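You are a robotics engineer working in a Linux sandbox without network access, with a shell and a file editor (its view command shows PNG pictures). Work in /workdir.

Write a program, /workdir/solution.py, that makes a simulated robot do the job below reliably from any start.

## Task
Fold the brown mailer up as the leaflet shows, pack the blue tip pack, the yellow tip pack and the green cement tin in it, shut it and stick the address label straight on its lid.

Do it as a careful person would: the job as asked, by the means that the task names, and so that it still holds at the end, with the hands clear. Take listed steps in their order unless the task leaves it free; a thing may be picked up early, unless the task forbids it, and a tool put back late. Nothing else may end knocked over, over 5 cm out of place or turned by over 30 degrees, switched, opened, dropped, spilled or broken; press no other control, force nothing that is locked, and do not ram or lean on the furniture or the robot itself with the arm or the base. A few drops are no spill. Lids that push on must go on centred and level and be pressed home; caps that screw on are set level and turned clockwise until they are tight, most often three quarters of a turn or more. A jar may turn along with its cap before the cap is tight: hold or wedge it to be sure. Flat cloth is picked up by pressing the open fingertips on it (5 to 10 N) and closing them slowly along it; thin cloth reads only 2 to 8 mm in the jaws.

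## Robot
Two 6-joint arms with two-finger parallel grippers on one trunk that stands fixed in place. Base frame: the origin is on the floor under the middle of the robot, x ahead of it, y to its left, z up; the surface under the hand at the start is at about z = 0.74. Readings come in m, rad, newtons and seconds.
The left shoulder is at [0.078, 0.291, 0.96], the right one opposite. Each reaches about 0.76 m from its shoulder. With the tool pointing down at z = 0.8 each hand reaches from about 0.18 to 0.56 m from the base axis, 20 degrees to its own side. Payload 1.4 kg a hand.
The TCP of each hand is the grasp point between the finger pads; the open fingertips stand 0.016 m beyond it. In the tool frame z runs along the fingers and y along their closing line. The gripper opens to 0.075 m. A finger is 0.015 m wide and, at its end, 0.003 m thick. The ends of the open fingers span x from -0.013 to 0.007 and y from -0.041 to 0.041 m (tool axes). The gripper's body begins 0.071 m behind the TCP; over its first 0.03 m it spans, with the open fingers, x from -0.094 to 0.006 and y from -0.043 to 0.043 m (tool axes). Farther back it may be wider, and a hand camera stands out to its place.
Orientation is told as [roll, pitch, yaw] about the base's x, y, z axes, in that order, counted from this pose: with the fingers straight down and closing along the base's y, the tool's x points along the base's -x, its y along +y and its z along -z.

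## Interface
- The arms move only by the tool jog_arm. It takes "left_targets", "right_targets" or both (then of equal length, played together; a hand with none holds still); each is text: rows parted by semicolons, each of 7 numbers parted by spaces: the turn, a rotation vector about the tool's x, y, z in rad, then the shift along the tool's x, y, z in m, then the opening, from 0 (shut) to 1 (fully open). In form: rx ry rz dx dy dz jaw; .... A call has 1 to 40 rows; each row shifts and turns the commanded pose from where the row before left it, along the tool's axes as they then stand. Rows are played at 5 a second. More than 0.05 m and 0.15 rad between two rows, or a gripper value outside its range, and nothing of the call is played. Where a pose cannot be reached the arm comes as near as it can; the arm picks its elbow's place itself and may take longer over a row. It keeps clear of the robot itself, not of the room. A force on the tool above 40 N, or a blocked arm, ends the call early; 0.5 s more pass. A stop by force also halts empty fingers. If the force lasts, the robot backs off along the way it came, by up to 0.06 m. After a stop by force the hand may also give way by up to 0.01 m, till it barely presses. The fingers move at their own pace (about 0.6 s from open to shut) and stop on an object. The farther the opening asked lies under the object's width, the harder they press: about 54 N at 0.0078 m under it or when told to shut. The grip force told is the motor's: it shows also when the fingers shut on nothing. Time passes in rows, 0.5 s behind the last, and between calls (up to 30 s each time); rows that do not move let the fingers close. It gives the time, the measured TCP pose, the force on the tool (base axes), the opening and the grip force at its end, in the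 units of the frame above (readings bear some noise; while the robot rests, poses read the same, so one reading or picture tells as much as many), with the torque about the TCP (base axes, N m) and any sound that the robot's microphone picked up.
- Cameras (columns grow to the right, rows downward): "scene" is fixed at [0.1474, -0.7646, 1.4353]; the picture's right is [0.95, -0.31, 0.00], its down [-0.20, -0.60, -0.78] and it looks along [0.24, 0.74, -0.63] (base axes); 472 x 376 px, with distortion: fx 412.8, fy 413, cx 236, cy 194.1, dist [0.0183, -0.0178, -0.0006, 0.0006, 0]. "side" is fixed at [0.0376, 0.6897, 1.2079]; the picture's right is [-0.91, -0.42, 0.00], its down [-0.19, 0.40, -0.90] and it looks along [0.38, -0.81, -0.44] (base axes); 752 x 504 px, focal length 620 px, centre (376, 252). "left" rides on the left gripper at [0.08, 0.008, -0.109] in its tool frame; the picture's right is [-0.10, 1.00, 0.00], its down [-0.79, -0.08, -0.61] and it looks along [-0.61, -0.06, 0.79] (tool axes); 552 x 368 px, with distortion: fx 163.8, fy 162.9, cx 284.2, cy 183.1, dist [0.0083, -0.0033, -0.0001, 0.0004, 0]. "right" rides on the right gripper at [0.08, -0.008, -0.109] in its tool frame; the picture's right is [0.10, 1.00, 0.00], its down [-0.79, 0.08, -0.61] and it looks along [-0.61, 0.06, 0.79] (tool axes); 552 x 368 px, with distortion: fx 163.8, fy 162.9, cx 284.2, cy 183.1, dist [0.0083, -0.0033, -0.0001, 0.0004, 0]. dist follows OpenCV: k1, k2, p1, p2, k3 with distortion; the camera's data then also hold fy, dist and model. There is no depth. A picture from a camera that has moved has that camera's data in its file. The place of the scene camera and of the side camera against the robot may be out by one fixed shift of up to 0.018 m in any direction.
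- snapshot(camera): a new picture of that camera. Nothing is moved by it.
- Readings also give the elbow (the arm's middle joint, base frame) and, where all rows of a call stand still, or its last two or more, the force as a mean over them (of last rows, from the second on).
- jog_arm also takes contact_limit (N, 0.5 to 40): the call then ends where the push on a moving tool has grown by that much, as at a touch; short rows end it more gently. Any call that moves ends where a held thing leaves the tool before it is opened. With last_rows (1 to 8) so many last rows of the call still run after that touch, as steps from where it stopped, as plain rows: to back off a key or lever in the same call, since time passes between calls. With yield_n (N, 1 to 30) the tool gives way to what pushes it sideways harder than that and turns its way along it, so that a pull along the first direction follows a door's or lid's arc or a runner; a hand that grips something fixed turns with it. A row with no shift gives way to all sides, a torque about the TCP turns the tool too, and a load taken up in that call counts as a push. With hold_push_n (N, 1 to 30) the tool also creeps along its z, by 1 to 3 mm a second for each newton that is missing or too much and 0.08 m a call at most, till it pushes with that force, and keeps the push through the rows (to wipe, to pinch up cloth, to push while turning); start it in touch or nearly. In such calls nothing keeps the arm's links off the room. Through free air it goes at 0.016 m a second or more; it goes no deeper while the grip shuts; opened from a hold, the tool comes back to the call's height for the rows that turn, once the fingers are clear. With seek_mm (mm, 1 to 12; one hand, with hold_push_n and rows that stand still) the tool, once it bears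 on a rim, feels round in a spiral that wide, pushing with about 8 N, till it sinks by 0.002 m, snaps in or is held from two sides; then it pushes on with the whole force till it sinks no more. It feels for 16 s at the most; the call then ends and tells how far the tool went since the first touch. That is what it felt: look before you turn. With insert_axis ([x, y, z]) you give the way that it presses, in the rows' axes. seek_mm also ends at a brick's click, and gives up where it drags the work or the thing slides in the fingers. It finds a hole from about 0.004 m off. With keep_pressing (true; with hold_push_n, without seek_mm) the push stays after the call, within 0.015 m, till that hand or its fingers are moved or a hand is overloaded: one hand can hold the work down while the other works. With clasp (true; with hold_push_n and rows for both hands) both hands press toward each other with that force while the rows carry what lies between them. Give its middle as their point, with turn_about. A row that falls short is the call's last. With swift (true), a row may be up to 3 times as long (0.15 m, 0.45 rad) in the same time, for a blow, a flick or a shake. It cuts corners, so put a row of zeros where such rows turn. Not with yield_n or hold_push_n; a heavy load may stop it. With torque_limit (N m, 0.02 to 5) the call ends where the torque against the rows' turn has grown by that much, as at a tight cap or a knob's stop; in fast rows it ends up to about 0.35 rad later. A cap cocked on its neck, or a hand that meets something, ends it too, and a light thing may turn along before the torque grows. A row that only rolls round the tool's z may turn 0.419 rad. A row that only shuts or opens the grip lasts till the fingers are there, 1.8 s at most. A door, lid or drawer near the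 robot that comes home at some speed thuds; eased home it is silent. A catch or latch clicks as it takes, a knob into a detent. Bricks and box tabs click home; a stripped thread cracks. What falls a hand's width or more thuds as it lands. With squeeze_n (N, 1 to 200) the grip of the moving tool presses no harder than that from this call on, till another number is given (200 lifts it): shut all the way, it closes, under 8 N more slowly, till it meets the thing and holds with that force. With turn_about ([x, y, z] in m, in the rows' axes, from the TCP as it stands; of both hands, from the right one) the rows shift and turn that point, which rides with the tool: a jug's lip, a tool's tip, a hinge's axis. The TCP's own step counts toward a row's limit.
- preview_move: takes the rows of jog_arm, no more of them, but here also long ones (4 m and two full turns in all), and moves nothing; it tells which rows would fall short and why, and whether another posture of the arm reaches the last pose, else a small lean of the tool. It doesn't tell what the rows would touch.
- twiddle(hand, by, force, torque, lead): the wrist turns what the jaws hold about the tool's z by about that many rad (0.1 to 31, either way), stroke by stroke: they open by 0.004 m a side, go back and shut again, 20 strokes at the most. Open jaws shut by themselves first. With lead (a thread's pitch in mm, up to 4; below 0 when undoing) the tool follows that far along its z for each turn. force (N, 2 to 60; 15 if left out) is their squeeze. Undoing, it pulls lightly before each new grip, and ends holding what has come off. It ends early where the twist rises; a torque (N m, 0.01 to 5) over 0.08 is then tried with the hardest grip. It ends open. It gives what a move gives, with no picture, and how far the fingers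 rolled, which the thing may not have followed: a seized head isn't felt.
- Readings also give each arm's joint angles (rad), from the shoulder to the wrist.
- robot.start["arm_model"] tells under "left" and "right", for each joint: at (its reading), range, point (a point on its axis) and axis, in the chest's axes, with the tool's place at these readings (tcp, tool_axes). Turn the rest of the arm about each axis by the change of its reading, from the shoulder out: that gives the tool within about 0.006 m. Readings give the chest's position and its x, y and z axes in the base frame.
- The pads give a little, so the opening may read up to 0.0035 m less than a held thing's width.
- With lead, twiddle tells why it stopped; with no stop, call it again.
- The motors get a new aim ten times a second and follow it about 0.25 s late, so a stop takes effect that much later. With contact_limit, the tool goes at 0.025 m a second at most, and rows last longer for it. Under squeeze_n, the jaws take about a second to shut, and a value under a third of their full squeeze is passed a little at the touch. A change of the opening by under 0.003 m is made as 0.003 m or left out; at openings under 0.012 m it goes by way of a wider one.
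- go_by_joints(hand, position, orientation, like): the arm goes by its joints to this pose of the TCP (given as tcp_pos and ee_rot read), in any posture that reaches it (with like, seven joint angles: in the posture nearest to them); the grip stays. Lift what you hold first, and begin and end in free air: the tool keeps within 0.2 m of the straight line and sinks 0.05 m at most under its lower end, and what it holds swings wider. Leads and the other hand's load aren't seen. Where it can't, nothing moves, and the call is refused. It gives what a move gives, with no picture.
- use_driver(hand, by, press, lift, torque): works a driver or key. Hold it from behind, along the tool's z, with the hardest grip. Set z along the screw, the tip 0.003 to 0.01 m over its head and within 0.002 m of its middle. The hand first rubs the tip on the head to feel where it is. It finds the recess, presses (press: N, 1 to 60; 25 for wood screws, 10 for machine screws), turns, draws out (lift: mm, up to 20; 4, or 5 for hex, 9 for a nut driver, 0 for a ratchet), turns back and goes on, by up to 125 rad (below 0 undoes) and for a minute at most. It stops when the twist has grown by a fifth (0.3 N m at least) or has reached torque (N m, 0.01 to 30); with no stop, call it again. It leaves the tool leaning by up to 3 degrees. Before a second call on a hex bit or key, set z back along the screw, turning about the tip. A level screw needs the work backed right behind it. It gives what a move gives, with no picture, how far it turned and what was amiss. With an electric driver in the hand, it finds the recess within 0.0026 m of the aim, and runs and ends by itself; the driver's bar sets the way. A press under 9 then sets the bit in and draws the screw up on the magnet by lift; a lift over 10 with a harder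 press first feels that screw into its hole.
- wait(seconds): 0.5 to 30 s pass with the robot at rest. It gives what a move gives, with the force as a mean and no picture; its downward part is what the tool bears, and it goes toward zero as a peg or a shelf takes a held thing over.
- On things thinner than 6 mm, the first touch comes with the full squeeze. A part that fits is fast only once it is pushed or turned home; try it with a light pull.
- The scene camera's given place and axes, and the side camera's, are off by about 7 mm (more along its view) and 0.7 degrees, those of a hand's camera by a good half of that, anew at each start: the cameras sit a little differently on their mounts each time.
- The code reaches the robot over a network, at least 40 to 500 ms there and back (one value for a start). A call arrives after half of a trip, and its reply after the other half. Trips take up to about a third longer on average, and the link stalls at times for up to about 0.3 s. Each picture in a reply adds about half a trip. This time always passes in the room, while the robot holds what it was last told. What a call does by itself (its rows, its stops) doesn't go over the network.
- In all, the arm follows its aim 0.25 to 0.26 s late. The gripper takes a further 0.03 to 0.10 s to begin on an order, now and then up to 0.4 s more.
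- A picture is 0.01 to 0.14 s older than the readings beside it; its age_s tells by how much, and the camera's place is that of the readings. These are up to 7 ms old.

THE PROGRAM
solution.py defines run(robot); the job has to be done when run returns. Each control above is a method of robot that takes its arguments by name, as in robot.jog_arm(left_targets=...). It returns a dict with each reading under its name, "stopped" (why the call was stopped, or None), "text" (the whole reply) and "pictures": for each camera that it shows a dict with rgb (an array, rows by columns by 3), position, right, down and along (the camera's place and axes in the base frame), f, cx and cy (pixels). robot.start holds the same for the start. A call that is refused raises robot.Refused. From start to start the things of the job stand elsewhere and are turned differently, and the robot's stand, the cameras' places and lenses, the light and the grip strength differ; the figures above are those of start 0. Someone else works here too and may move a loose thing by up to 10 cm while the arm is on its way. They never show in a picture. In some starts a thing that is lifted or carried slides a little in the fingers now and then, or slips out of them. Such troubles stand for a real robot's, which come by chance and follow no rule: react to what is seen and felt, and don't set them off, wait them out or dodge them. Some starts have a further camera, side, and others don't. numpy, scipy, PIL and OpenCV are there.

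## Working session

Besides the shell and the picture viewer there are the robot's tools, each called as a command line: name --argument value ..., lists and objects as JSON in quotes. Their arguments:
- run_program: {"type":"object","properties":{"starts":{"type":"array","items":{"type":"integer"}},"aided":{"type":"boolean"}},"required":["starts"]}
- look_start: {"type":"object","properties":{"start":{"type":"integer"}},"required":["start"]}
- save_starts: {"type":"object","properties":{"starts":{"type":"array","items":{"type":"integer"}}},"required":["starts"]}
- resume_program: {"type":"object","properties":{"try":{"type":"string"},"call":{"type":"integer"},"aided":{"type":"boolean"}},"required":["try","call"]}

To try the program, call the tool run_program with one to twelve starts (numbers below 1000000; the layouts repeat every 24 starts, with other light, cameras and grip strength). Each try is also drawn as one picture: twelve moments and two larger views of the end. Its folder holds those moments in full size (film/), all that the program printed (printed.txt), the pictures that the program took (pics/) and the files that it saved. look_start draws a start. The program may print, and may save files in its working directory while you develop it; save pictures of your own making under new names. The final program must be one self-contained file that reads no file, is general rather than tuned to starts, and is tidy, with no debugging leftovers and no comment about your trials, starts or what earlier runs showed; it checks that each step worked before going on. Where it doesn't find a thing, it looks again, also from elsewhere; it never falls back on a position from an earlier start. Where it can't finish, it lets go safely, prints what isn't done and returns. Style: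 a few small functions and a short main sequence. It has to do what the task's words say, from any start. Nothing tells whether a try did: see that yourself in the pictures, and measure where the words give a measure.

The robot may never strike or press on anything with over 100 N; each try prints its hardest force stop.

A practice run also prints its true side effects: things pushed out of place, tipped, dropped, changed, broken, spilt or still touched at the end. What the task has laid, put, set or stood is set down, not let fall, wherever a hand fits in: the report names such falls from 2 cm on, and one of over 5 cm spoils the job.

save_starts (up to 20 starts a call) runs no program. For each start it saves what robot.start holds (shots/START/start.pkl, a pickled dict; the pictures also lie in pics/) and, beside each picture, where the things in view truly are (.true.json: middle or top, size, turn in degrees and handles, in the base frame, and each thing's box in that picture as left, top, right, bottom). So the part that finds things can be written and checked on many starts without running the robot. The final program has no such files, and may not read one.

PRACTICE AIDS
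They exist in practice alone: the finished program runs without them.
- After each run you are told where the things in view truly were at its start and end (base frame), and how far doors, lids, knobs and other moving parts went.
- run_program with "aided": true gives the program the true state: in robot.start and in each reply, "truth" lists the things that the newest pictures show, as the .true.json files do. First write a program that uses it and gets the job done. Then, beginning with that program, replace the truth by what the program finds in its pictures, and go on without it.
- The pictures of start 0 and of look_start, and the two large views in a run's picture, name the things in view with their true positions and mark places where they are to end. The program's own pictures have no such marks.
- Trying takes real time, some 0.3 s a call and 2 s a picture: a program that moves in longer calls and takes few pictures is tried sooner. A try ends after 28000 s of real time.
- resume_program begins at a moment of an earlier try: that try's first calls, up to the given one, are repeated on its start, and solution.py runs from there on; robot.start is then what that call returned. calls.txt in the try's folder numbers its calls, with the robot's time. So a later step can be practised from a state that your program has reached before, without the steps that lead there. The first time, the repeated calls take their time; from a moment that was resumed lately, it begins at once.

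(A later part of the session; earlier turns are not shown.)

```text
truly, at the start (base frame, m): brown mailer middle [0.356, -0.052, 0.741], turned -72.0 degrees; blue tip pack middle [0.292, 0.292, 0.749], turned -166.0 degrees; brown mailer inside top [0.36, -0.05, 0.743], turned -72.0 degrees; yellow tip pack middle [0.448, 0.286, 0.749], turned 148.0 degrees; green cement tin middle [0.575, 0.233, 0.748], turned -49.0 degrees; address label middle [0.54, -0.306, 0.815], turned -99.0 degrees; brown mailer front wall middle [0.268, -0.08, 0.741], turned to -0.0 degrees (shut 90.0, open 0.0); brown mailer left inner wall middle [0.291, 0.152, 0.741], turned to 0.0 degrees (shut 90.0, open 0.0); brown mailer left wall top middle [0.303, 0.115, 0.741], turned to 0.0 degrees (shut 90.0, open 0.0); brown mailer right front ear middle [0.305, -0.194, 0.741], turned to -0.0 degrees (shut 90.0, open 0.0); brown mailer right outer wall middle [0.397, -0.18, 0.741], turned to -0.0 degrees (shut 90.0, open 0.0); brown mailer back wall middle [0.445, -0.023, 0.741], turned to -0.0 degrees (shut 90.0, open 0.0); brown mailer left front ear middle [0.232, 0.035, 0.741], turned to -0.0 degrees (shut 90.0, open 0.0); brown mailer left outer wall middle [0.315, 0.077, 0.741], turned to -0.0 degrees (shut 90.0, open 0.0); brown mailer left back ear middle [0.406, 0.091, 0.741], turned to 0.0 degrees (shut 90.0, open 0.0); brown mailer right wall top middle [0.409, -0.218, 0.741], turned to 0.0 degrees (shut 90.0, open 0.0)
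truly, at the end (base frame, m): address label middle [0.408, -0.022, 0.815], turned -89.0 degrees; brown mailer right wall top middle [0.413, -0.098, 0.814], turned to 92.2 degrees (shut 90.0, open 0.0); brown mailer left wall top middle [0.409, 0.092, 0.814], turned to 91.0 degrees (shut 90.0, open 0.0); brown mailer right front ear middle [0.381, -0.099, 0.777], turned to 89.5 degrees (shut 90.0, open 0.0); brown mailer right outer wall middle [0.413, -0.102, 0.778], turned to 89.6 degrees (shut 90.0, open 0.0); brown mailer left outer wall middle [0.409, 0.095, 0.778], turned to 89.6 degrees (shut 90.0, open 0.0); brown mailer right lid wing middle [0.415, -0.09, 0.785], turned to 89.2 degrees (shut 90.0, open 0.0); brown mailer right inner wall middle [0.413, -0.095, 0.778], turned to 87.3 degrees (shut 90.0, open 0.0); brown mailer left inner wall middle [0.409, 0.088, 0.778], turned to 88.4 degrees (shut 90.0, open 0.0); label feeder middle [0.565, -0.31, 0.777], turned -99.0 degrees; white dye bottle middle [0.335, -0.58, 0.782], turned -90.0 degrees; brown mailer lid middle [0.411, -0.003, 0.812], turned to 91.4 degrees (shut 90.0, open 0.0); brown mailer front wall middle [0.354, -0.004, 0.778], turned to 89.3 degrees (shut 90.0, open 0.0); brown mailer tuck flap middle [0.357, -0.004, 0.777], turned to 88.3 degrees (shut 90.0, open 0.0); dauber brush middle [0.445, -0.58, 0.778], turned 90.0 degrees; brown mailer back wall middle [0.467, -0.002, 0.778], turned to 91.0 degrees (shut 90.0, open 0.0)
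truly, parts that move: brown mailer front wall turns from 90 (shut) to 0 (open) degrees: -0 at the start, -0 to 138.9 on the way, 89.3 at the end; brown mailer left inner wall turns from 90 (shut) to 0 (open) degrees: 0 at the start, 0 to 137.9 on the way, 88.4 at the end; brown mailer left wall top turns from 90 (shut) to 0 (open) degrees: 0 at the start, -1.6 to 94.3 on the way, 91 at the end; brown mailer right front ear turns from 90 (shut) to 0 (open) degrees: -0 at the start, -7.5 to 156.4 on the way, 89.5 at the end; brown mailer right outer wall turns from 90 (shut) to 0 (open) degrees: -0 at the start, -0 to 90.4 on the way, 89.6 at the end; brown mailer back wall turns from 90 (shut) to 0 (open) degrees: -0 at the start, -0 to 91.1 on the way, 91 at the end; brown mailer left front ear turns from 90 (shut) to 0 (open) degrees: -0 at the start, -6.5 to 156.3 on the way, 89.5 at the end; brown mailer left outer wall turns from 90 (shut) to 0 (open) degrees: -0 at the start, -0 to 90.5 on the way, 89.6 at the end

start 213: the program ran to its end; ended at 1041 s after 598 calls; force stops 0; side effects: none; picture: runs/168_start213/film.png
truly, at the start (base frame, m): brown mailer middle [0.286, 0.049, 0.741], turned -82.0 degrees; blue tip pack middle [0.415, 0.284, 0.749], turned 114.0 degrees; brown mailer inside top [0.29, 0.049, 0.743], turned -82.0 degrees; yellow tip pack middle [0.572, 0.223, 0.749], turned 4.0 degrees; green cement tin middle [0.549, 0.308, 0.748], turned -20.0 degrees; address label middle [0.267, -0.391, 0.815], turned -87.0 degrees; brown mailer right outer wall middle [0.305, -0.085, 0.741], turned to -0.0 degrees (shut 90.0, open 0.0); brown mailer right front ear middle [0.212, -0.082, 0.741], turned to -0.0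 degrees (shut 90.0, open 0.0); brown mailer right wall top middle [0.31, -0.124, 0.741], turned to 0.0 degrees (shut 90.0, open 0.0); brown mailer front wall middle [0.195, 0.036, 0.741], turned to -0.0 degrees (shut 90.0, open 0.0); brown mailer right back ear middle [0.393, -0.058, 0.741], turned to 0.0 degrees (shut 90.0, open 0.0); brown mailer right inner wall middle [0.315, -0.163, 0.741], turned to 0.0 degrees (shut 90.0, open 0.0); brown mailer back wall middle [0.379, 0.061, 0.741], turned to -0.0 degrees (shut 90.0, open 0.0); brown mailer right lid wing middle [0.484, -0.039, 0.741], turned to 0.0 degrees (shut 90.0, open 0.0); brown mailer left front ear middle [0.18, 0.156, 0.741], turned to -0.0 degrees (shut 90.0, open 0.0); brown mailer left outer wall middle [0.268, 0.183, 0.741], turned to -0.0 degrees (shut 90.0, open 0.0)
truly, at the end (base frame, m): address label middle [0.437, -0.015, 0.815], turned -54.0 degrees; label feeder middle [0.293, -0.39, 0.777], turned -87.0 degrees; brown mailer left wall top middle [0.369, 0.078, 0.814], turned to 91.8 degrees (shut 90.0, open 0.0); brown mailer left outer wall middle [0.367, 0.081, 0.778], turned to 89.6 degrees (shut 90.0, open 0.0); brown mailer left lid wing middle [0.375, 0.073, 0.785], turned to 89.2 degrees (shut 90.0, open 0.0); brown mailer left inner wall middle [0.371, 0.075, 0.778], turned to 87.6 degrees (shut 90.0, open 0.0); brown mailer left front ear middle [0.344, 0.059, 0.777], turned to 89.5 degrees (shut 90.0, open 0.0); brown mailer right wall top middle [0.483, -0.074, 0.814], turned to 91.5 degrees (shut 90.0, open 0.0); brown mailer front wall middle [0.38, -0.032, 0.778], turned to 89.4 degrees (shut 90.0, open 0.0); brown mailer tuck flap middle [0.383, -0.03, 0.777], turned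 to 88.2 degrees (shut 90.0, open 0.0); white dye bottle middle [0.285, -0.58, 0.782], turned -90.0 degrees; brown mailer right lid wing middle [0.48, -0.067, 0.785], turned to 89.2 degrees (shut 90.0, open 0.0); brown mailer right outer wall middle [0.485, -0.077, 0.778], turned to 89.6 degrees (shut 90.0, open 0.0); brown mailer right inner wall middle [0.48, -0.071, 0.778], turned to 88.0 degrees (shut 90.0, open 0.0); brown mailer lid middle [0.426, 0.002, 0.812], turned to 91.4 degrees (shut 90.0, open 0.0); dauber brush middle [0.395, -0.58, 0.778], turned 90.0 degrees
truly, parts that move: brown mailer right outer wall turns from 90 (shut) to 0 (open) degrees: -0 at the start, -0 to 90.5 on the way, 89.6 at the end; brown mailer right front ear turns from 90 (shut) to 0 (open) degrees: -0 at the start, -7.3 to 156.8 on the way, 89.5 at the end; brown mailer right wall top turns from 90 (shut) to 0 (open) degrees: 0 at the start, -1.4 to 94.9 on the way, 91.5 at the end; brown mailer front wall turns from 90 (shut) to 0 (open) degrees: -0 at the start, -0 to 138.7 on the way, 89.4 at the end; brown mailer right back ear turns from 90 (shut) to 0 (open) degrees: 0 at the start, 0 to 172 on the way, 89.5 at the end; brown mailer right inner wall turns from 90 (shut) to 0 (open) degrees: 0 at the start, 0 to 139.5 on the way, 88 at the end; brown mailer back wall turns from 90 (shut) to 0 (open) degrees: -0 at the start, -0 to 91.1 on the way, 91 at the end; brown mailer right lid wing turns from 90 (shut) to 0 (open) degrees: 0 at the start, 0 to 165 on the way, 89.2 at the end

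start 214: the program ran to its end; ended at 1190 s after 623 calls; force stops 0; side effects: none; picture: runs/168_start214/film.png
truly, at the start (base frame, m): brown mailer middle [0.342, -0.038, 0.741], turned -108.0 degrees; blue tip pack middle [0.28, 0.234, 0.749], turned 132.0 degrees; brown mailer inside top [0.346, -0.039, 0.743], turned -108.0 degrees; yellow tip pack middle [0.461, 0.235, 0.749], turned 24.0 degrees; green cement tin middle [0.535, 0.132, 0.748], turned 70.0 degrees; address label middle [0.494, -0.338, 0.815], turned -86.0 degrees; brown mailer left inner wall middle [0.408, 0.166, 0.741], turned to 0.0 degrees (shut 90.0, open 0.0); brown mailer left wall top middle [0.396, 0.129, 0.741], turned to 0.0 degrees (shut 90.0, open 0.0); brown mailer left front ear middle [0.292, 0.105, 0.741], turned to -0.0 degrees (shut 90.0, open 0.0); brown mailer left outer wall middle [0.383, 0.091, 0.741], turned to -0.0 degrees (shut 90.0, open 0.0); brown mailer front wall middle [0.254, -0.009, 0.741], turned to -0.0 degrees (shut 90.0, open 0.0); brown mailer right front ear middle [0.218, -0.124, 0.741], turned to -0.0 degrees (shut 90.0, open 0.0); brown mailer right outer wall middle [0.3, -0.166, 0.741], turned to -0.0 degrees (shut 90.0, open 0.0); brown mailer right wall top middle [0.288, -0.204, 0.741], turned to 0.0 degrees (shut 90.0, open 0.0); brown mailer left back ear middle [0.466, 0.049, 0.741], turned to 0.0 degrees (shut 90.0, open 0.0); brown mailer right inner wall middle [0.276, -0.241, 0.741], turned to 0.0 degrees (shut 90.0, open 0.0)
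truly, at the end (base frame, m): address label middle [0.403, -0.023, 0.815], turned -87.0 degrees; brown mailer left wall top middle [0.401, 0.093, 0.814], turned to 91.0 degrees (shut 90.0, open 0.0); brown mailer right wall top middle [0.408, -0.097, 0.814], turned to 92.1 degrees (shut 90.0, open 0.0); brown mailer right front ear middle [0.376, -0.098, 0.777], turned to 89.5 degrees (shut 90.0, open 0.0); brown mailer left outer wall middle [0.401, 0.096, 0.778], turned to 89.6 degrees (shut 90.0, open 0.0); brown mailer right outer wall middle [0.408, -0.101, 0.778], turned to 89.6 degrees (shut 90.0, open 0.0); label feeder middle [0.52, -0.337, 0.777], turned -86.0 degrees; brown mailer left inner wall middle [0.401, 0.089, 0.778], turned to 88.4 degrees (shut 90.0, open 0.0); brown mailer right lid wing middle [0.41, -0.089, 0.785], turned to 89.2 degrees (shut 90.0, open 0.0); brown mailer right inner wall middle [0.408, -0.093, 0.778], turned to 87.4 degrees (shut 90.0, open 0.0); brown mailer lid middle [0.405, -0.002, 0.812], turned to 91.4 degrees (shut 90.0, open 0.0); brown mailer front wall middle [0.348, -0.004, 0.778], turned to 89.3 degrees (shut 90.0, open 0.0); brown mailer tuck flap middle [0.351, -0.004, 0.777], turned to 88.3 degrees (shut 90.0, open 0.0); white dye bottle middle [0.285, -0.63, 0.782], turned -90.0 degrees; brown mailer back wall middle [0.46, 0.0, 0.778], turned to 91.0 degrees (shut 90.0, open 0.0); dauber brush middle [0.395, -0.63, 0.778], turned 90.0 degrees
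truly, parts that move: brown mailer left inner wall turns from 90 (shut) to 0 (open) degrees: 0 at the start, 0 to 137.2 on the way, 88.4 at the end; brown mailer left wall top turns from 90 (shut) to 0 (open) degrees: 0 at the start, -1.5 to 94.5 on the way, 91 at the end; brown mailer left front ear turns from 90 (shut) to 0 (open) degrees: -0 at the start, -7.4 to 156 on the way, 89.5 at the end; brown mailer left outer wall turns from 90 (shut) to 0 (open) degrees: -0 at the start, -0 to 90.4 on the way, 89.6 at the end; brown mailer front wall turns from 90 (shut) to 0 (open) degrees: -0 at the start, -0 to 139.5 on the way, 89.3 at the end; brown mailer right front ear turns from 90 (shut) to 0 (open) degrees: -0 at the start, -8.5 to 155.9 on the way, 89.5 at the end; brown mailer right outer wall turns from 90 (shut) to 0 (open) degrees: -0 at the start, -0 to 90.5 on the way, 89.6 at the end; brown mailer right wall top turns from 90 (shut) to 0 (open) degrees: 0 at the start, -1.1 to 94.8 on the way, 92.1 at the end

start 215: the program ran to its end; ended at 1256 s after 608 calls; force stops 0; side effects: none; picture: runs/168_start215/film.png
truly, at the start (base frame, m): brown mailer middle [0.439, -0.051, 0.741], turned -81.0 degrees; blue tip pack middle [0.416, 0.289, 0.749], turned 107.0 degrees; brown mailer inside top [0.443, -0.05, 0.743], turned -81.0 degrees; yellow tip pack middle [0.522, 0.287, 0.749], turned -9.0 degrees; green cement tin middle [0.562, 0.188, 0.748], turned 162.0 degrees; address label middle [0.571, -0.348, 0.815], turned -58.0 degrees; white dye bottle middle [0.385, -0.58, 0.782], turned -90.0 degrees; brown mailer left inner wall middle [0.405, 0.16, 0.741], turned to 0.0 degrees (shut 90.0, open 0.0); brown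 mailer left wall top middle [0.412, 0.122, 0.741], turned to 0.0 degrees (shut 90.0, open 0.0); dauber brush middle [0.495, -0.58, 0.778], turned 90.0 degrees; brown polish tin middle [0.385, -0.67, 0.757], turned 90.0 degrees; brown mailer left outer wall middle [0.418, 0.082, 0.741], turned to -0.0 degrees (shut 90.0, open 0.0); brown mailer left front ear middle [0.33, 0.053, 0.741], turned to -0.0 degrees (shut 90.0, open 0.0); black polish lid middle [0.495, -0.67, 0.747], turned 90.0 degrees; brown mailer left back ear middle [0.511, 0.082, 0.741], turned to 0.0 degrees (shut 90.0, open 0.0); black polish tin middle [0.385, -0.76, 0.757], turned 90.0 degrees
truly, at the end (base frame, m): address label middle [0.444, -0.019, 0.815], turned -53.0 degrees; brown mailer left wall top middle [0.374, 0.073, 0.814], turned to 91.8 degrees (shut 90.0, open 0.0); brown mailer left outer wall middle [0.372, 0.076, 0.778], turned to 89.6 degrees (shut 90.0, open 0.0); brown mailer left lid wing middle [0.38, 0.068, 0.785], turned to 89.2 degrees (shut 90.0, open 0.0); brown mailer left inner wall middle [0.376, 0.07, 0.778], turned to 87.6 degrees (shut 90.0, open 0.0); brown mailer left front ear middle [0.349, 0.054, 0.777], turned to 89.5 degrees (shut 90.0, open 0.0); brown mailer right wall top middle [0.489, -0.078, 0.814], turned to 91.0 degrees (shut 90.0, open 0.0); brown mailer front wall middle [0.386, -0.037, 0.778], turned to 89.4 degrees (shut 90.0, open 0.0); brown mailer tuck flap middle [0.389, -0.035, 0.777], turned to 88.2 degrees (shut 90.0, open 0.0); white dye bottle middle [0.385, -0.58, 0.782], turned -90.0 degrees; brown mailer right lid wing middle [0.486, -0.071, 0.785], turned to 89.2 degrees (shut 90.0, open 0.0); brown mailer right outer wall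 middle [0.491, -0.081, 0.778], turned to 89.6 degrees (shut 90.0, open 0.0); brown mailer right inner wall middle [0.487, -0.075, 0.778], turned to 88.4 degrees (shut 90.0, open 0.0); label feeder middle [0.594, -0.334, 0.777], turned -58.0 degrees; brown mailer lid middle [0.432, -0.002, 0.812], turned to 91.4 degrees (shut 90.0, open 0.0); brown mailer back wall middle [0.476, 0.031, 0.778], turned to 91.0 degrees (shut 90.0, open 0.0)
truly, parts that move: brown mailer left inner wall turns from 90 (shut) to 0 (open) degrees: 0 at the start, 0 to 136.4 on the way, 87.6 at the end; brown mailer left wall top turns from 90 (shut) to 0 (open) degrees: 0 at the start, -1.6 to 94.5 on the way, 91.8 at the end; brown mailer left outer wall turns from 90 (shut) to 0 (open) degrees: -0 at the start, -0 to 90.4 on the way, 89.6 at the end; brown mailer left front ear turns from 90 (shut) to 0 (open) degrees: -0 at the start, -7.3 to 157 on the way, 89.5 at the end; brown mailer left back ear turns from 90 (shut) to 0 (open) degrees: 0 at the start, 0 to 172 on the way, 89.5 at the end; brown mailer right front ear turns from 90 (shut) to 0 (open) degrees: -0 at the start, -8.5 to 156.5 on the way, 89.5 at the end; brown mailer right inner wall turns from 90 (shut) to 0 (open) degrees: 0 at the start, 0 to 136.9 on the way, 88.4 at the end; brown mailer right wall top turns from 90 (shut) to 0 (open) degrees: 0 at the start, -3.5 to 95 on the way, 91 at the end
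```

```bash
cd /workdir; ls runs/168_start207 runs/168_start207/pics | head -20; grep -n -i "force\|stop" runs/168_start207/calls.txt | head; cat runs/168_start207/printed.txt; python3 tools/endpics.py 168
```

```text
runs/168_start207:
calls.txt
film
film.png
pics
printed.txt
solution.py

runs/168_start207/pics:
000_left.json
000_left.png
000_right.json
000_right.png
000_scene.json
000_scene.png
000_side.json
000_side.png
003_left.json
003_left.png
004_right.json
Trying again, as a move was cut short: stopped in row 4 (left hand): the force on the tool passed its limit at 101 N (the readings are from after the stop); the commanded pose is now the measured one.
Trying again, as the yellow tip pack has moved.
```

View /workdir/runs/168_start204/film.png

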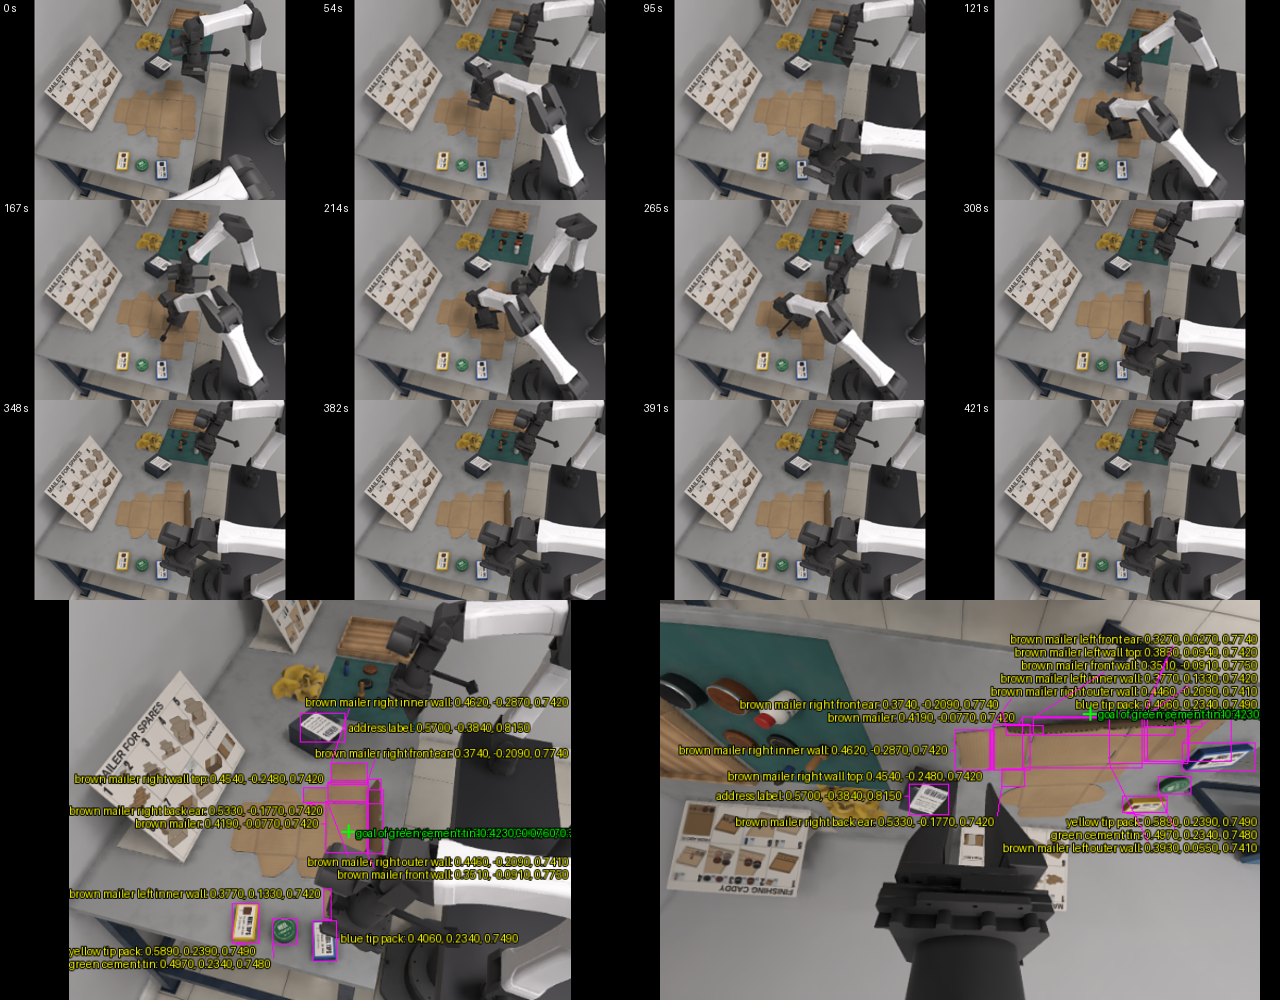

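View /workdir/runs/168_start207/film.png

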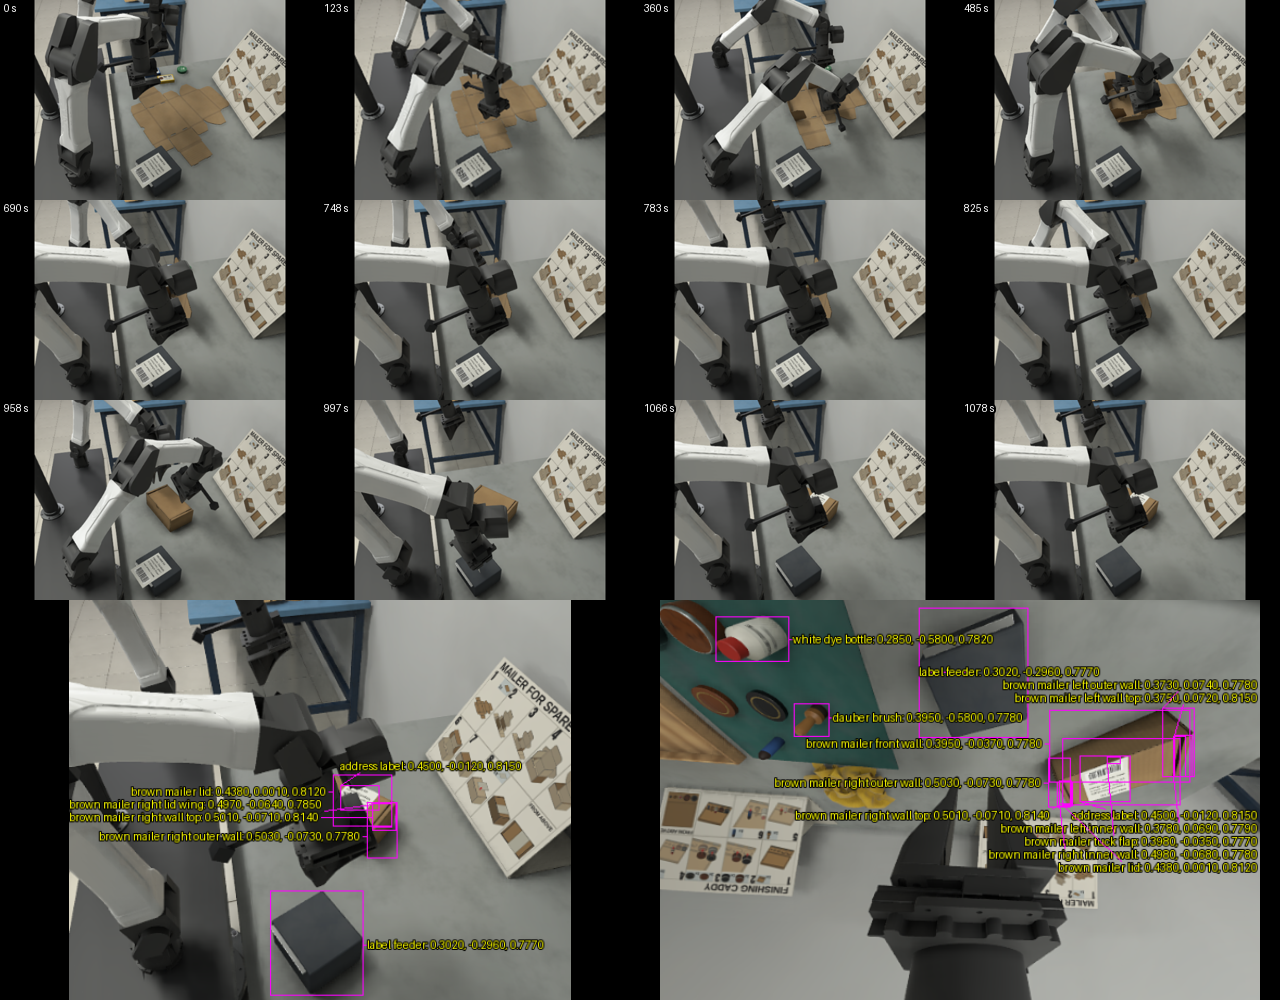

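```bash
cd /workdir && awk 'NR>=395 && NR<=560' runs/168_start207/calls.txt | awk '{printf "%s:%s:%s  ", $1,$2,substr($4,1,4)} END{print ""}' | fold -w 220; ls runs/168_start207/pics | grep png | tr '\n' ' ' | fold -w 220 | tail -8; ls runs/168_start207/film; cat src/i_pack.py
```

```text
395:631.5:jog_  396:633.2:jog_  397:635.0:jog_  398:638.5:jog_  399:640.3:jog_  400:641.4:jog_  401:646.5:jog_  402:648.2:jog_  403:649.6:jog_  404:652.2:jog_  405:652.9:jog_  406:653.0:snap  407:653.1:snap  408:656.6:jo
g_  409:656.6:snap  410:658.7:jog_  411:659.7:jog_  412:660.7:jog_  413:661.6:jog_  414:662.6:jog_  415:663.7:jog_  416:664.7:jog_  417:665.6:jog_  418:666.6:jog_  419:667.6:jog_  420:668.5:jog_  421:669.5:jog_  422:670.
6:jog_  423:671.6:jog_  424:672.5:jog_  425:674.7:jog_  426:678.5:jog_  427:680.3:jog_  428:681.6:jog_  429:684.3:jog_  430:687.1:jog_  431:689.7:jog_  432:689.8:snap  433:689.9:snap  434:690.0:snap  435:698.1:jog_  436:
698.2:snap  437:698.3:snap  438:702.8:jog_  439:703.7:jog_  440:707.8:jog_  441:707.8:snap  442:710.4:jog_  443:710.5:snap  444:713.4:jog_  445:716.1:jog_  446:721.5:jog_  447:721.6:snap  448:721.8:snap  449:722.0:snap  
450:722.1:snap  451:722.2:snap  452:736.8:jog_  453:736.8:snap  454:737.0:snap  455:743.5:jog_  456:745.1:jog_  457:745.1:snap  458:745.2:snap  459:745.4:snap  460:745.9:snap  461:746.0:snap  462:748.2:jog_  463:748.3:sn
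ap  464:748.4:snap  465:753.0:jog_  466:754.0:jog_  467:755.1:jog_  468:755.2:snap  469:757.5:jog_  470:757.5:snap  471:760.4:jog_  472:763.0:jog_  473:768.1:jog_  474:768.2:snap  475:768.4:snap  476:768.5:snap  477:768.
6:snap  478:768.7:snap  479:777.0:jog_  480:777.0:snap  481:777.1:snap  482:779.0:jog_  483:781.6:jog_  484:781.6:snap  485:781.7:snap  486:781.8:snap  487:782.0:snap  488:782.4:snap  489:782.5:snap  490:782.6:snap  491:
782.7:snap  492:783.1:snap  493:783.2:snap  494:783.3:snap  495:792.1:jog_  496:792.2:snap  497:792.3:snap  498:798.0:jog_  499:799.6:jog_  500:799.6:snap  501:799.8:snap  502:799.9:snap  503:800.3:snap  504:800.4:snap  
505:802.7:jog_  506:802.7:snap  507:802.8:snap  508:807.7:jog_  509:808.7:jog_  510:810.0:jog_  511:810.1:snap  512:812.4:jog_  513:812.4:snap  514:814.7:jog_  515:817.2:jog_  516:822.4:jog_  517:823.2:go_b  518:824.4:jo
g_  519:824.4:snap  520:824.6:snap  521:824.7:snap  522:824.8:snap  523:834.7:jog_  524:834.7:snap  525:837.3:jog_  526:838.2:jog_  527:841.8:jog_  528:841.8:snap  529:843.5:jog_  530:844.5:jog_  531:845.5:jog_  532:846.
4:jog_  533:847.4:jog_  534:848.4:jog_  535:849.3:jog_  536:850.3:jog_  537:851.3:jog_  538:854.5:jog_  539:854.5:snap  540:854.6:snap  541:854.8:snap  542:857.5:jog_  543:861.5:jog_  544:865.8:jog_  545:865.8:snap  546:
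868.4:jog_  547:869.3:jog_  548:875.9:jog_  549:876.0:snap  550:877.7:jog_  551:878.7:jog_  552:879.6:jog_  553:880.6:jog_  554:881.6:jog_  555:882.6:jog_  556:883.5:jog_  557:884.5:jog_  558:885.5:jog_  559:888.8:jog_  
560:888.8:snap  
left.png 403_scene.png 405_left.png 411_left.png 412_scene.png 413_side.png 416_left.png 442_right.png 443_scene.png 445_right.png 469_left.png 470_scene.png 471_side.png 473_left.png 474_scene.png 478_left.png 480_left.
png 484_left.png 485_left.png 486_left.png 487_scene.png 488_side.png 490_left.png 491_scene.png 494_left.png 495_scene.png 496_side.png 497_left.png 498_scene.png 500_left.png 501_scene.png 505_left.png 507_left.png 511
_left.png 512_left.png 513_left.png 514_scene.png 515_side.png 517_left.png 518_scene.png 521_left.png 522_right.png 523_scene.png 524_side.png 525_left.png 526_right.png 527_scene.png 528_side.png 529_left.png 530_scene
.png 531_side.png 533_left.png 534_scene.png 537_left.png 538_scene.png 539_side.png 540_left.png 541_scene.png 543_left.png 544_scene.png 548_left.png 550_left.png 556_left.png 557_left.png 558_left.png 559_scene.png 56
1_left.png 565_right.png 576_left.png 577_right.png 578_scene.png 582_right.png 586_left.png 597_left.png 598_right.png 599_scene.png 601_left.png 602_right.png 603_scene.png 605_left.png 618_left.png 619_scene.png 620_s
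ide.png 622_right.png 623_scene.png 624_side.png 626_left.png 629_right.png 635_left.png 636_right.png 637_scene.png 639_left.png 642_right.png 648_left.png 649_right.png 650_scene.png 653_right.png 654_scene.png 655_sid
e.png 657_right.png 658_scene.png 663_right.png 664_left.png 665_scene.png 666_side.png 668_right.png 670_left.png 671_scene.png 672_side.png 674_left.png 685_left.png 686_left.png 687_scene.png 688_side.png 693_left.png
 697_left.png 698_scene.png 699_side.png 700_left.png 701_scene.png 702_side.png 704_left.png 705_scene.png 706_side.png 707_left.png 00_0s.png
01_123s.png
02_360s.png
03_485s.png
04_690s.png
05_748s.png
06_783s.png
07_825s.png
08_958s.png
09_997s.png
10_1066s.png
11_1078s.png


# ---------------------------------------------------------------- packing

def filling(name):
    """Spheres that fill an item, about its middle."""
    size = np.array(SIZES[name])
    return np.array([(*np.array([i, j, 0]) * (size / 2 - .009), .011) for i, j in product(np.linspace(-1, 1, 4), (-1, 0, 1))])


class Packer(Folder):
    def grips(self, name):
        """Ways to take an item off the table that fit the hand into the mailer too: the grip and its tilt."""
        centre, yaw = self.place_of(name)
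        for heading, tilt in product(range(0, 360, 20) if name == TIN else (yaw - 90, yaw + 90), (22, 26, 30, 34, 38)):
            offset = np.interp(tilt, [20, 40], [-.022, .012]) * (name != TIN)
            yield Aim(centre * [1, 1, 0] + turn(Z, heading) @ V * offset + .007 * Z, leaning(tilt, heading), OPEN), tilt

    def best_grip(self, name):
        """The index of the best of the grips, or None if there is no room for any."""
        options = [(abs(tilt - 30) / 100, [aim, aim.by(Z * .06)]) for aim, tilt in self.grips(name)]
        with suppress(Failed):
            best = self.rank('left', options, [{}], [name])[0]
            return best.index if best.grade > .3 else None

    def handy(self, name, goal):
        """Whether the hand could grip an item that lies fore and aft at a place."""
        item = self.things[name]
        self.things[name] = item.moved(*goal[:2], 0)
        choice, self.things[name] = self.best_grip(name), item
        return choice is not None

    def room_to_slide(self, name, goal, place):
        """How far the hand would stay clear of the mailer, if that stood at a place while an item is slid."""
        here, self.state[POSE] = self.state[POSE].copy(), place
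        best, self.state[POSE] = self.best_handle(name, goal, True), here
        return min(best.margins[3], .015) if best else -np.inf

    def fetch(self, name):
        """Slides an item to where the hand can grip it, beside the mailer. If the lid is in the way, the mailer makes way meanwhile."""
        here, feeder = self.state[POSE].copy(), self.blocks()['feeder']
        beside = laid_at([here], np.linspace([-.13, -.08, 0], [-.13, .08, 0], 9))
        goals = self.refuges(name, beside, np.array([.39, here[1] + .22, TABLE]), True)[:40]
        goals = list(islice(filter(partial(self.handy, name), goals), 6))
        if not goals:
            raise Failed(f'there is no room to fetch the {name}')
        places = [here] + [here - V * d for d in (.03, .06, .09) if feeder.gaps(laid_at([here - V * d], self.shape()[0])).min() > .015]
        goal, place = max(product(goals, places), key=lambda way: self.room_to_slide(name, *way) - .05 * separation(here, way[1]))
        if place is not here:
            self.tow(place)
            self.park('right')
        self.shift(name, goal, True)
        self.look('left', 'scene')
        self.settle()
        self.park('right')

    def pick_up(self, name):
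        """Takes an item off the table; if it is out of reach, it is slid closer first."""
        self.locate(name)
        for _ in range(3):
            if self.best_grip(name) is None:
                self.fetch(name)
        choice = self.best_grip(name)
        if choice is None:
            raise Failed(f'there is no room to grip the {name}')
        self.approach('left', list(self.grips(name))[choice][0].by(Z * .05), look=False)
        yaw = self.things[name].yaw
        self.sight('left', name)
        self.things[name] = self.things[name]._replace(yaw=yaw + (self.things[name].yaw - yaw + 90) % 180 - 90)
        (grip, self.tilt), width = list(self.grips(name))[choice], SIZES[name][1]
        self.move(left=[grip.by(Z * .04), grip.by(Z * .01), grip] + [grip.but(jaw=width - .012)] * 4, step=.012, squeeze=12)
        self.grasped('left', width - .005, width + .003)
        (centre, yaw), load = self.place_of(name), filling(name)
        load[:, :3] = (load[:, :3] @ turn(Z, yaw).T + centre - grip.tcp) @ grip.R
        self.arms['left'].load, self.loads['left'] = load, Load(self.goal['left'], width - .005, width + .003)
        del self.things[name]
        self.move(left=self.aim('left').by(Z * .04))

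    def pack(self, name, u, floor):
        """Takes an item off the table and sets it down in the mailer."""
        if self.carries('left') and separation(self.state[POSE], self.home) > .03:
            self.put_back()
        if not self.carries('left'):
            self.settle()
            self.park('right')
            if name not in self.things and self.inside(name):
                return
            self.pick_up(name)
        width = SIZES[name][1]
        down = Aim([u, np.interp(self.tilt, [20, 40], [-.019, .015]), floor + .007], leaning(self.tilt), width - .012)
        above = down.but(p=[*down.p[:2], .105])
        self.approach('left', above.but(p=[-.2, down.p[1] - .03, .105]))
        self.move(left=[above.by(-V * .012), above.but(p=[*down.p[:2], .088])], step=.03)
        if self.look('left') > .012:
            raise Failed('the mailer has moved')
        self.grasped('left', width - .005, width + .003)
        self.move(left=[down.by(Z * .006), down.but(force=-2 * Z)], step=.008)
        self.trace('down', 'left')
        if self.felt('left').p[2] > down.p[2] + .02:
            self.move(left=above)
            raise Failed(f'the {name} has caught on the mailer')
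        self.unload('left')
        free = down.but(jaw=width + .007)
        self.move(left=[down, free, free, above.but(jaw=free.jaw)], step=.015)
        if not self.inside(name):
            raise Failed(f'the {name} is not in the mailer')

    def inside(self, name):
        """Looks into the mailer from above, and tells whether an item's colour shows against the card's."""
        self.watch('left', np.array([0, -.005, .02]), Z)
        self.look('left')
        view, (R, t) = self.view('left'), self.pose
        mouth = np.linspace(-.085, .085, 120)[:, None, None] * U + np.linspace(-.052, .052, 74)[:, None] * V + Z * .02
        red, green, blue = (sample(np.log(view.rgb[..., k] + 8), view.project(mouth @ R.T + t)) for k in range(3))
        green, blue = (tint - np.nanpercentile(tint, 30) for tint in (green - red, blue - red))
        area = {BLUE: (blue > .8) & (blue - green > .4), YELLOW: green - blue > .25, TIN: (green > .4) & (blue - green < .15)}[name].mean()
        self.trace('inside', name, area)
        return area > .025

    def pack_all(self):
        """Two items go side by side on the floor, the third on top of them."""
        along, waiting = self.pose[0][:, 0], list(ITEMS)
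        self.home = self.state[POSE] - along * self.state[POSE][1] / along[1]
        for u, floor in (.034, CARD), (-.034, CARD), (0, .021):
            waiting.sort(key=lambda name: (self.best_grip(name) is None, self.things[name].centre[0]))
            self.persist(partial(self.pack, waiting.pop(0), u, floor), tries=5)
```

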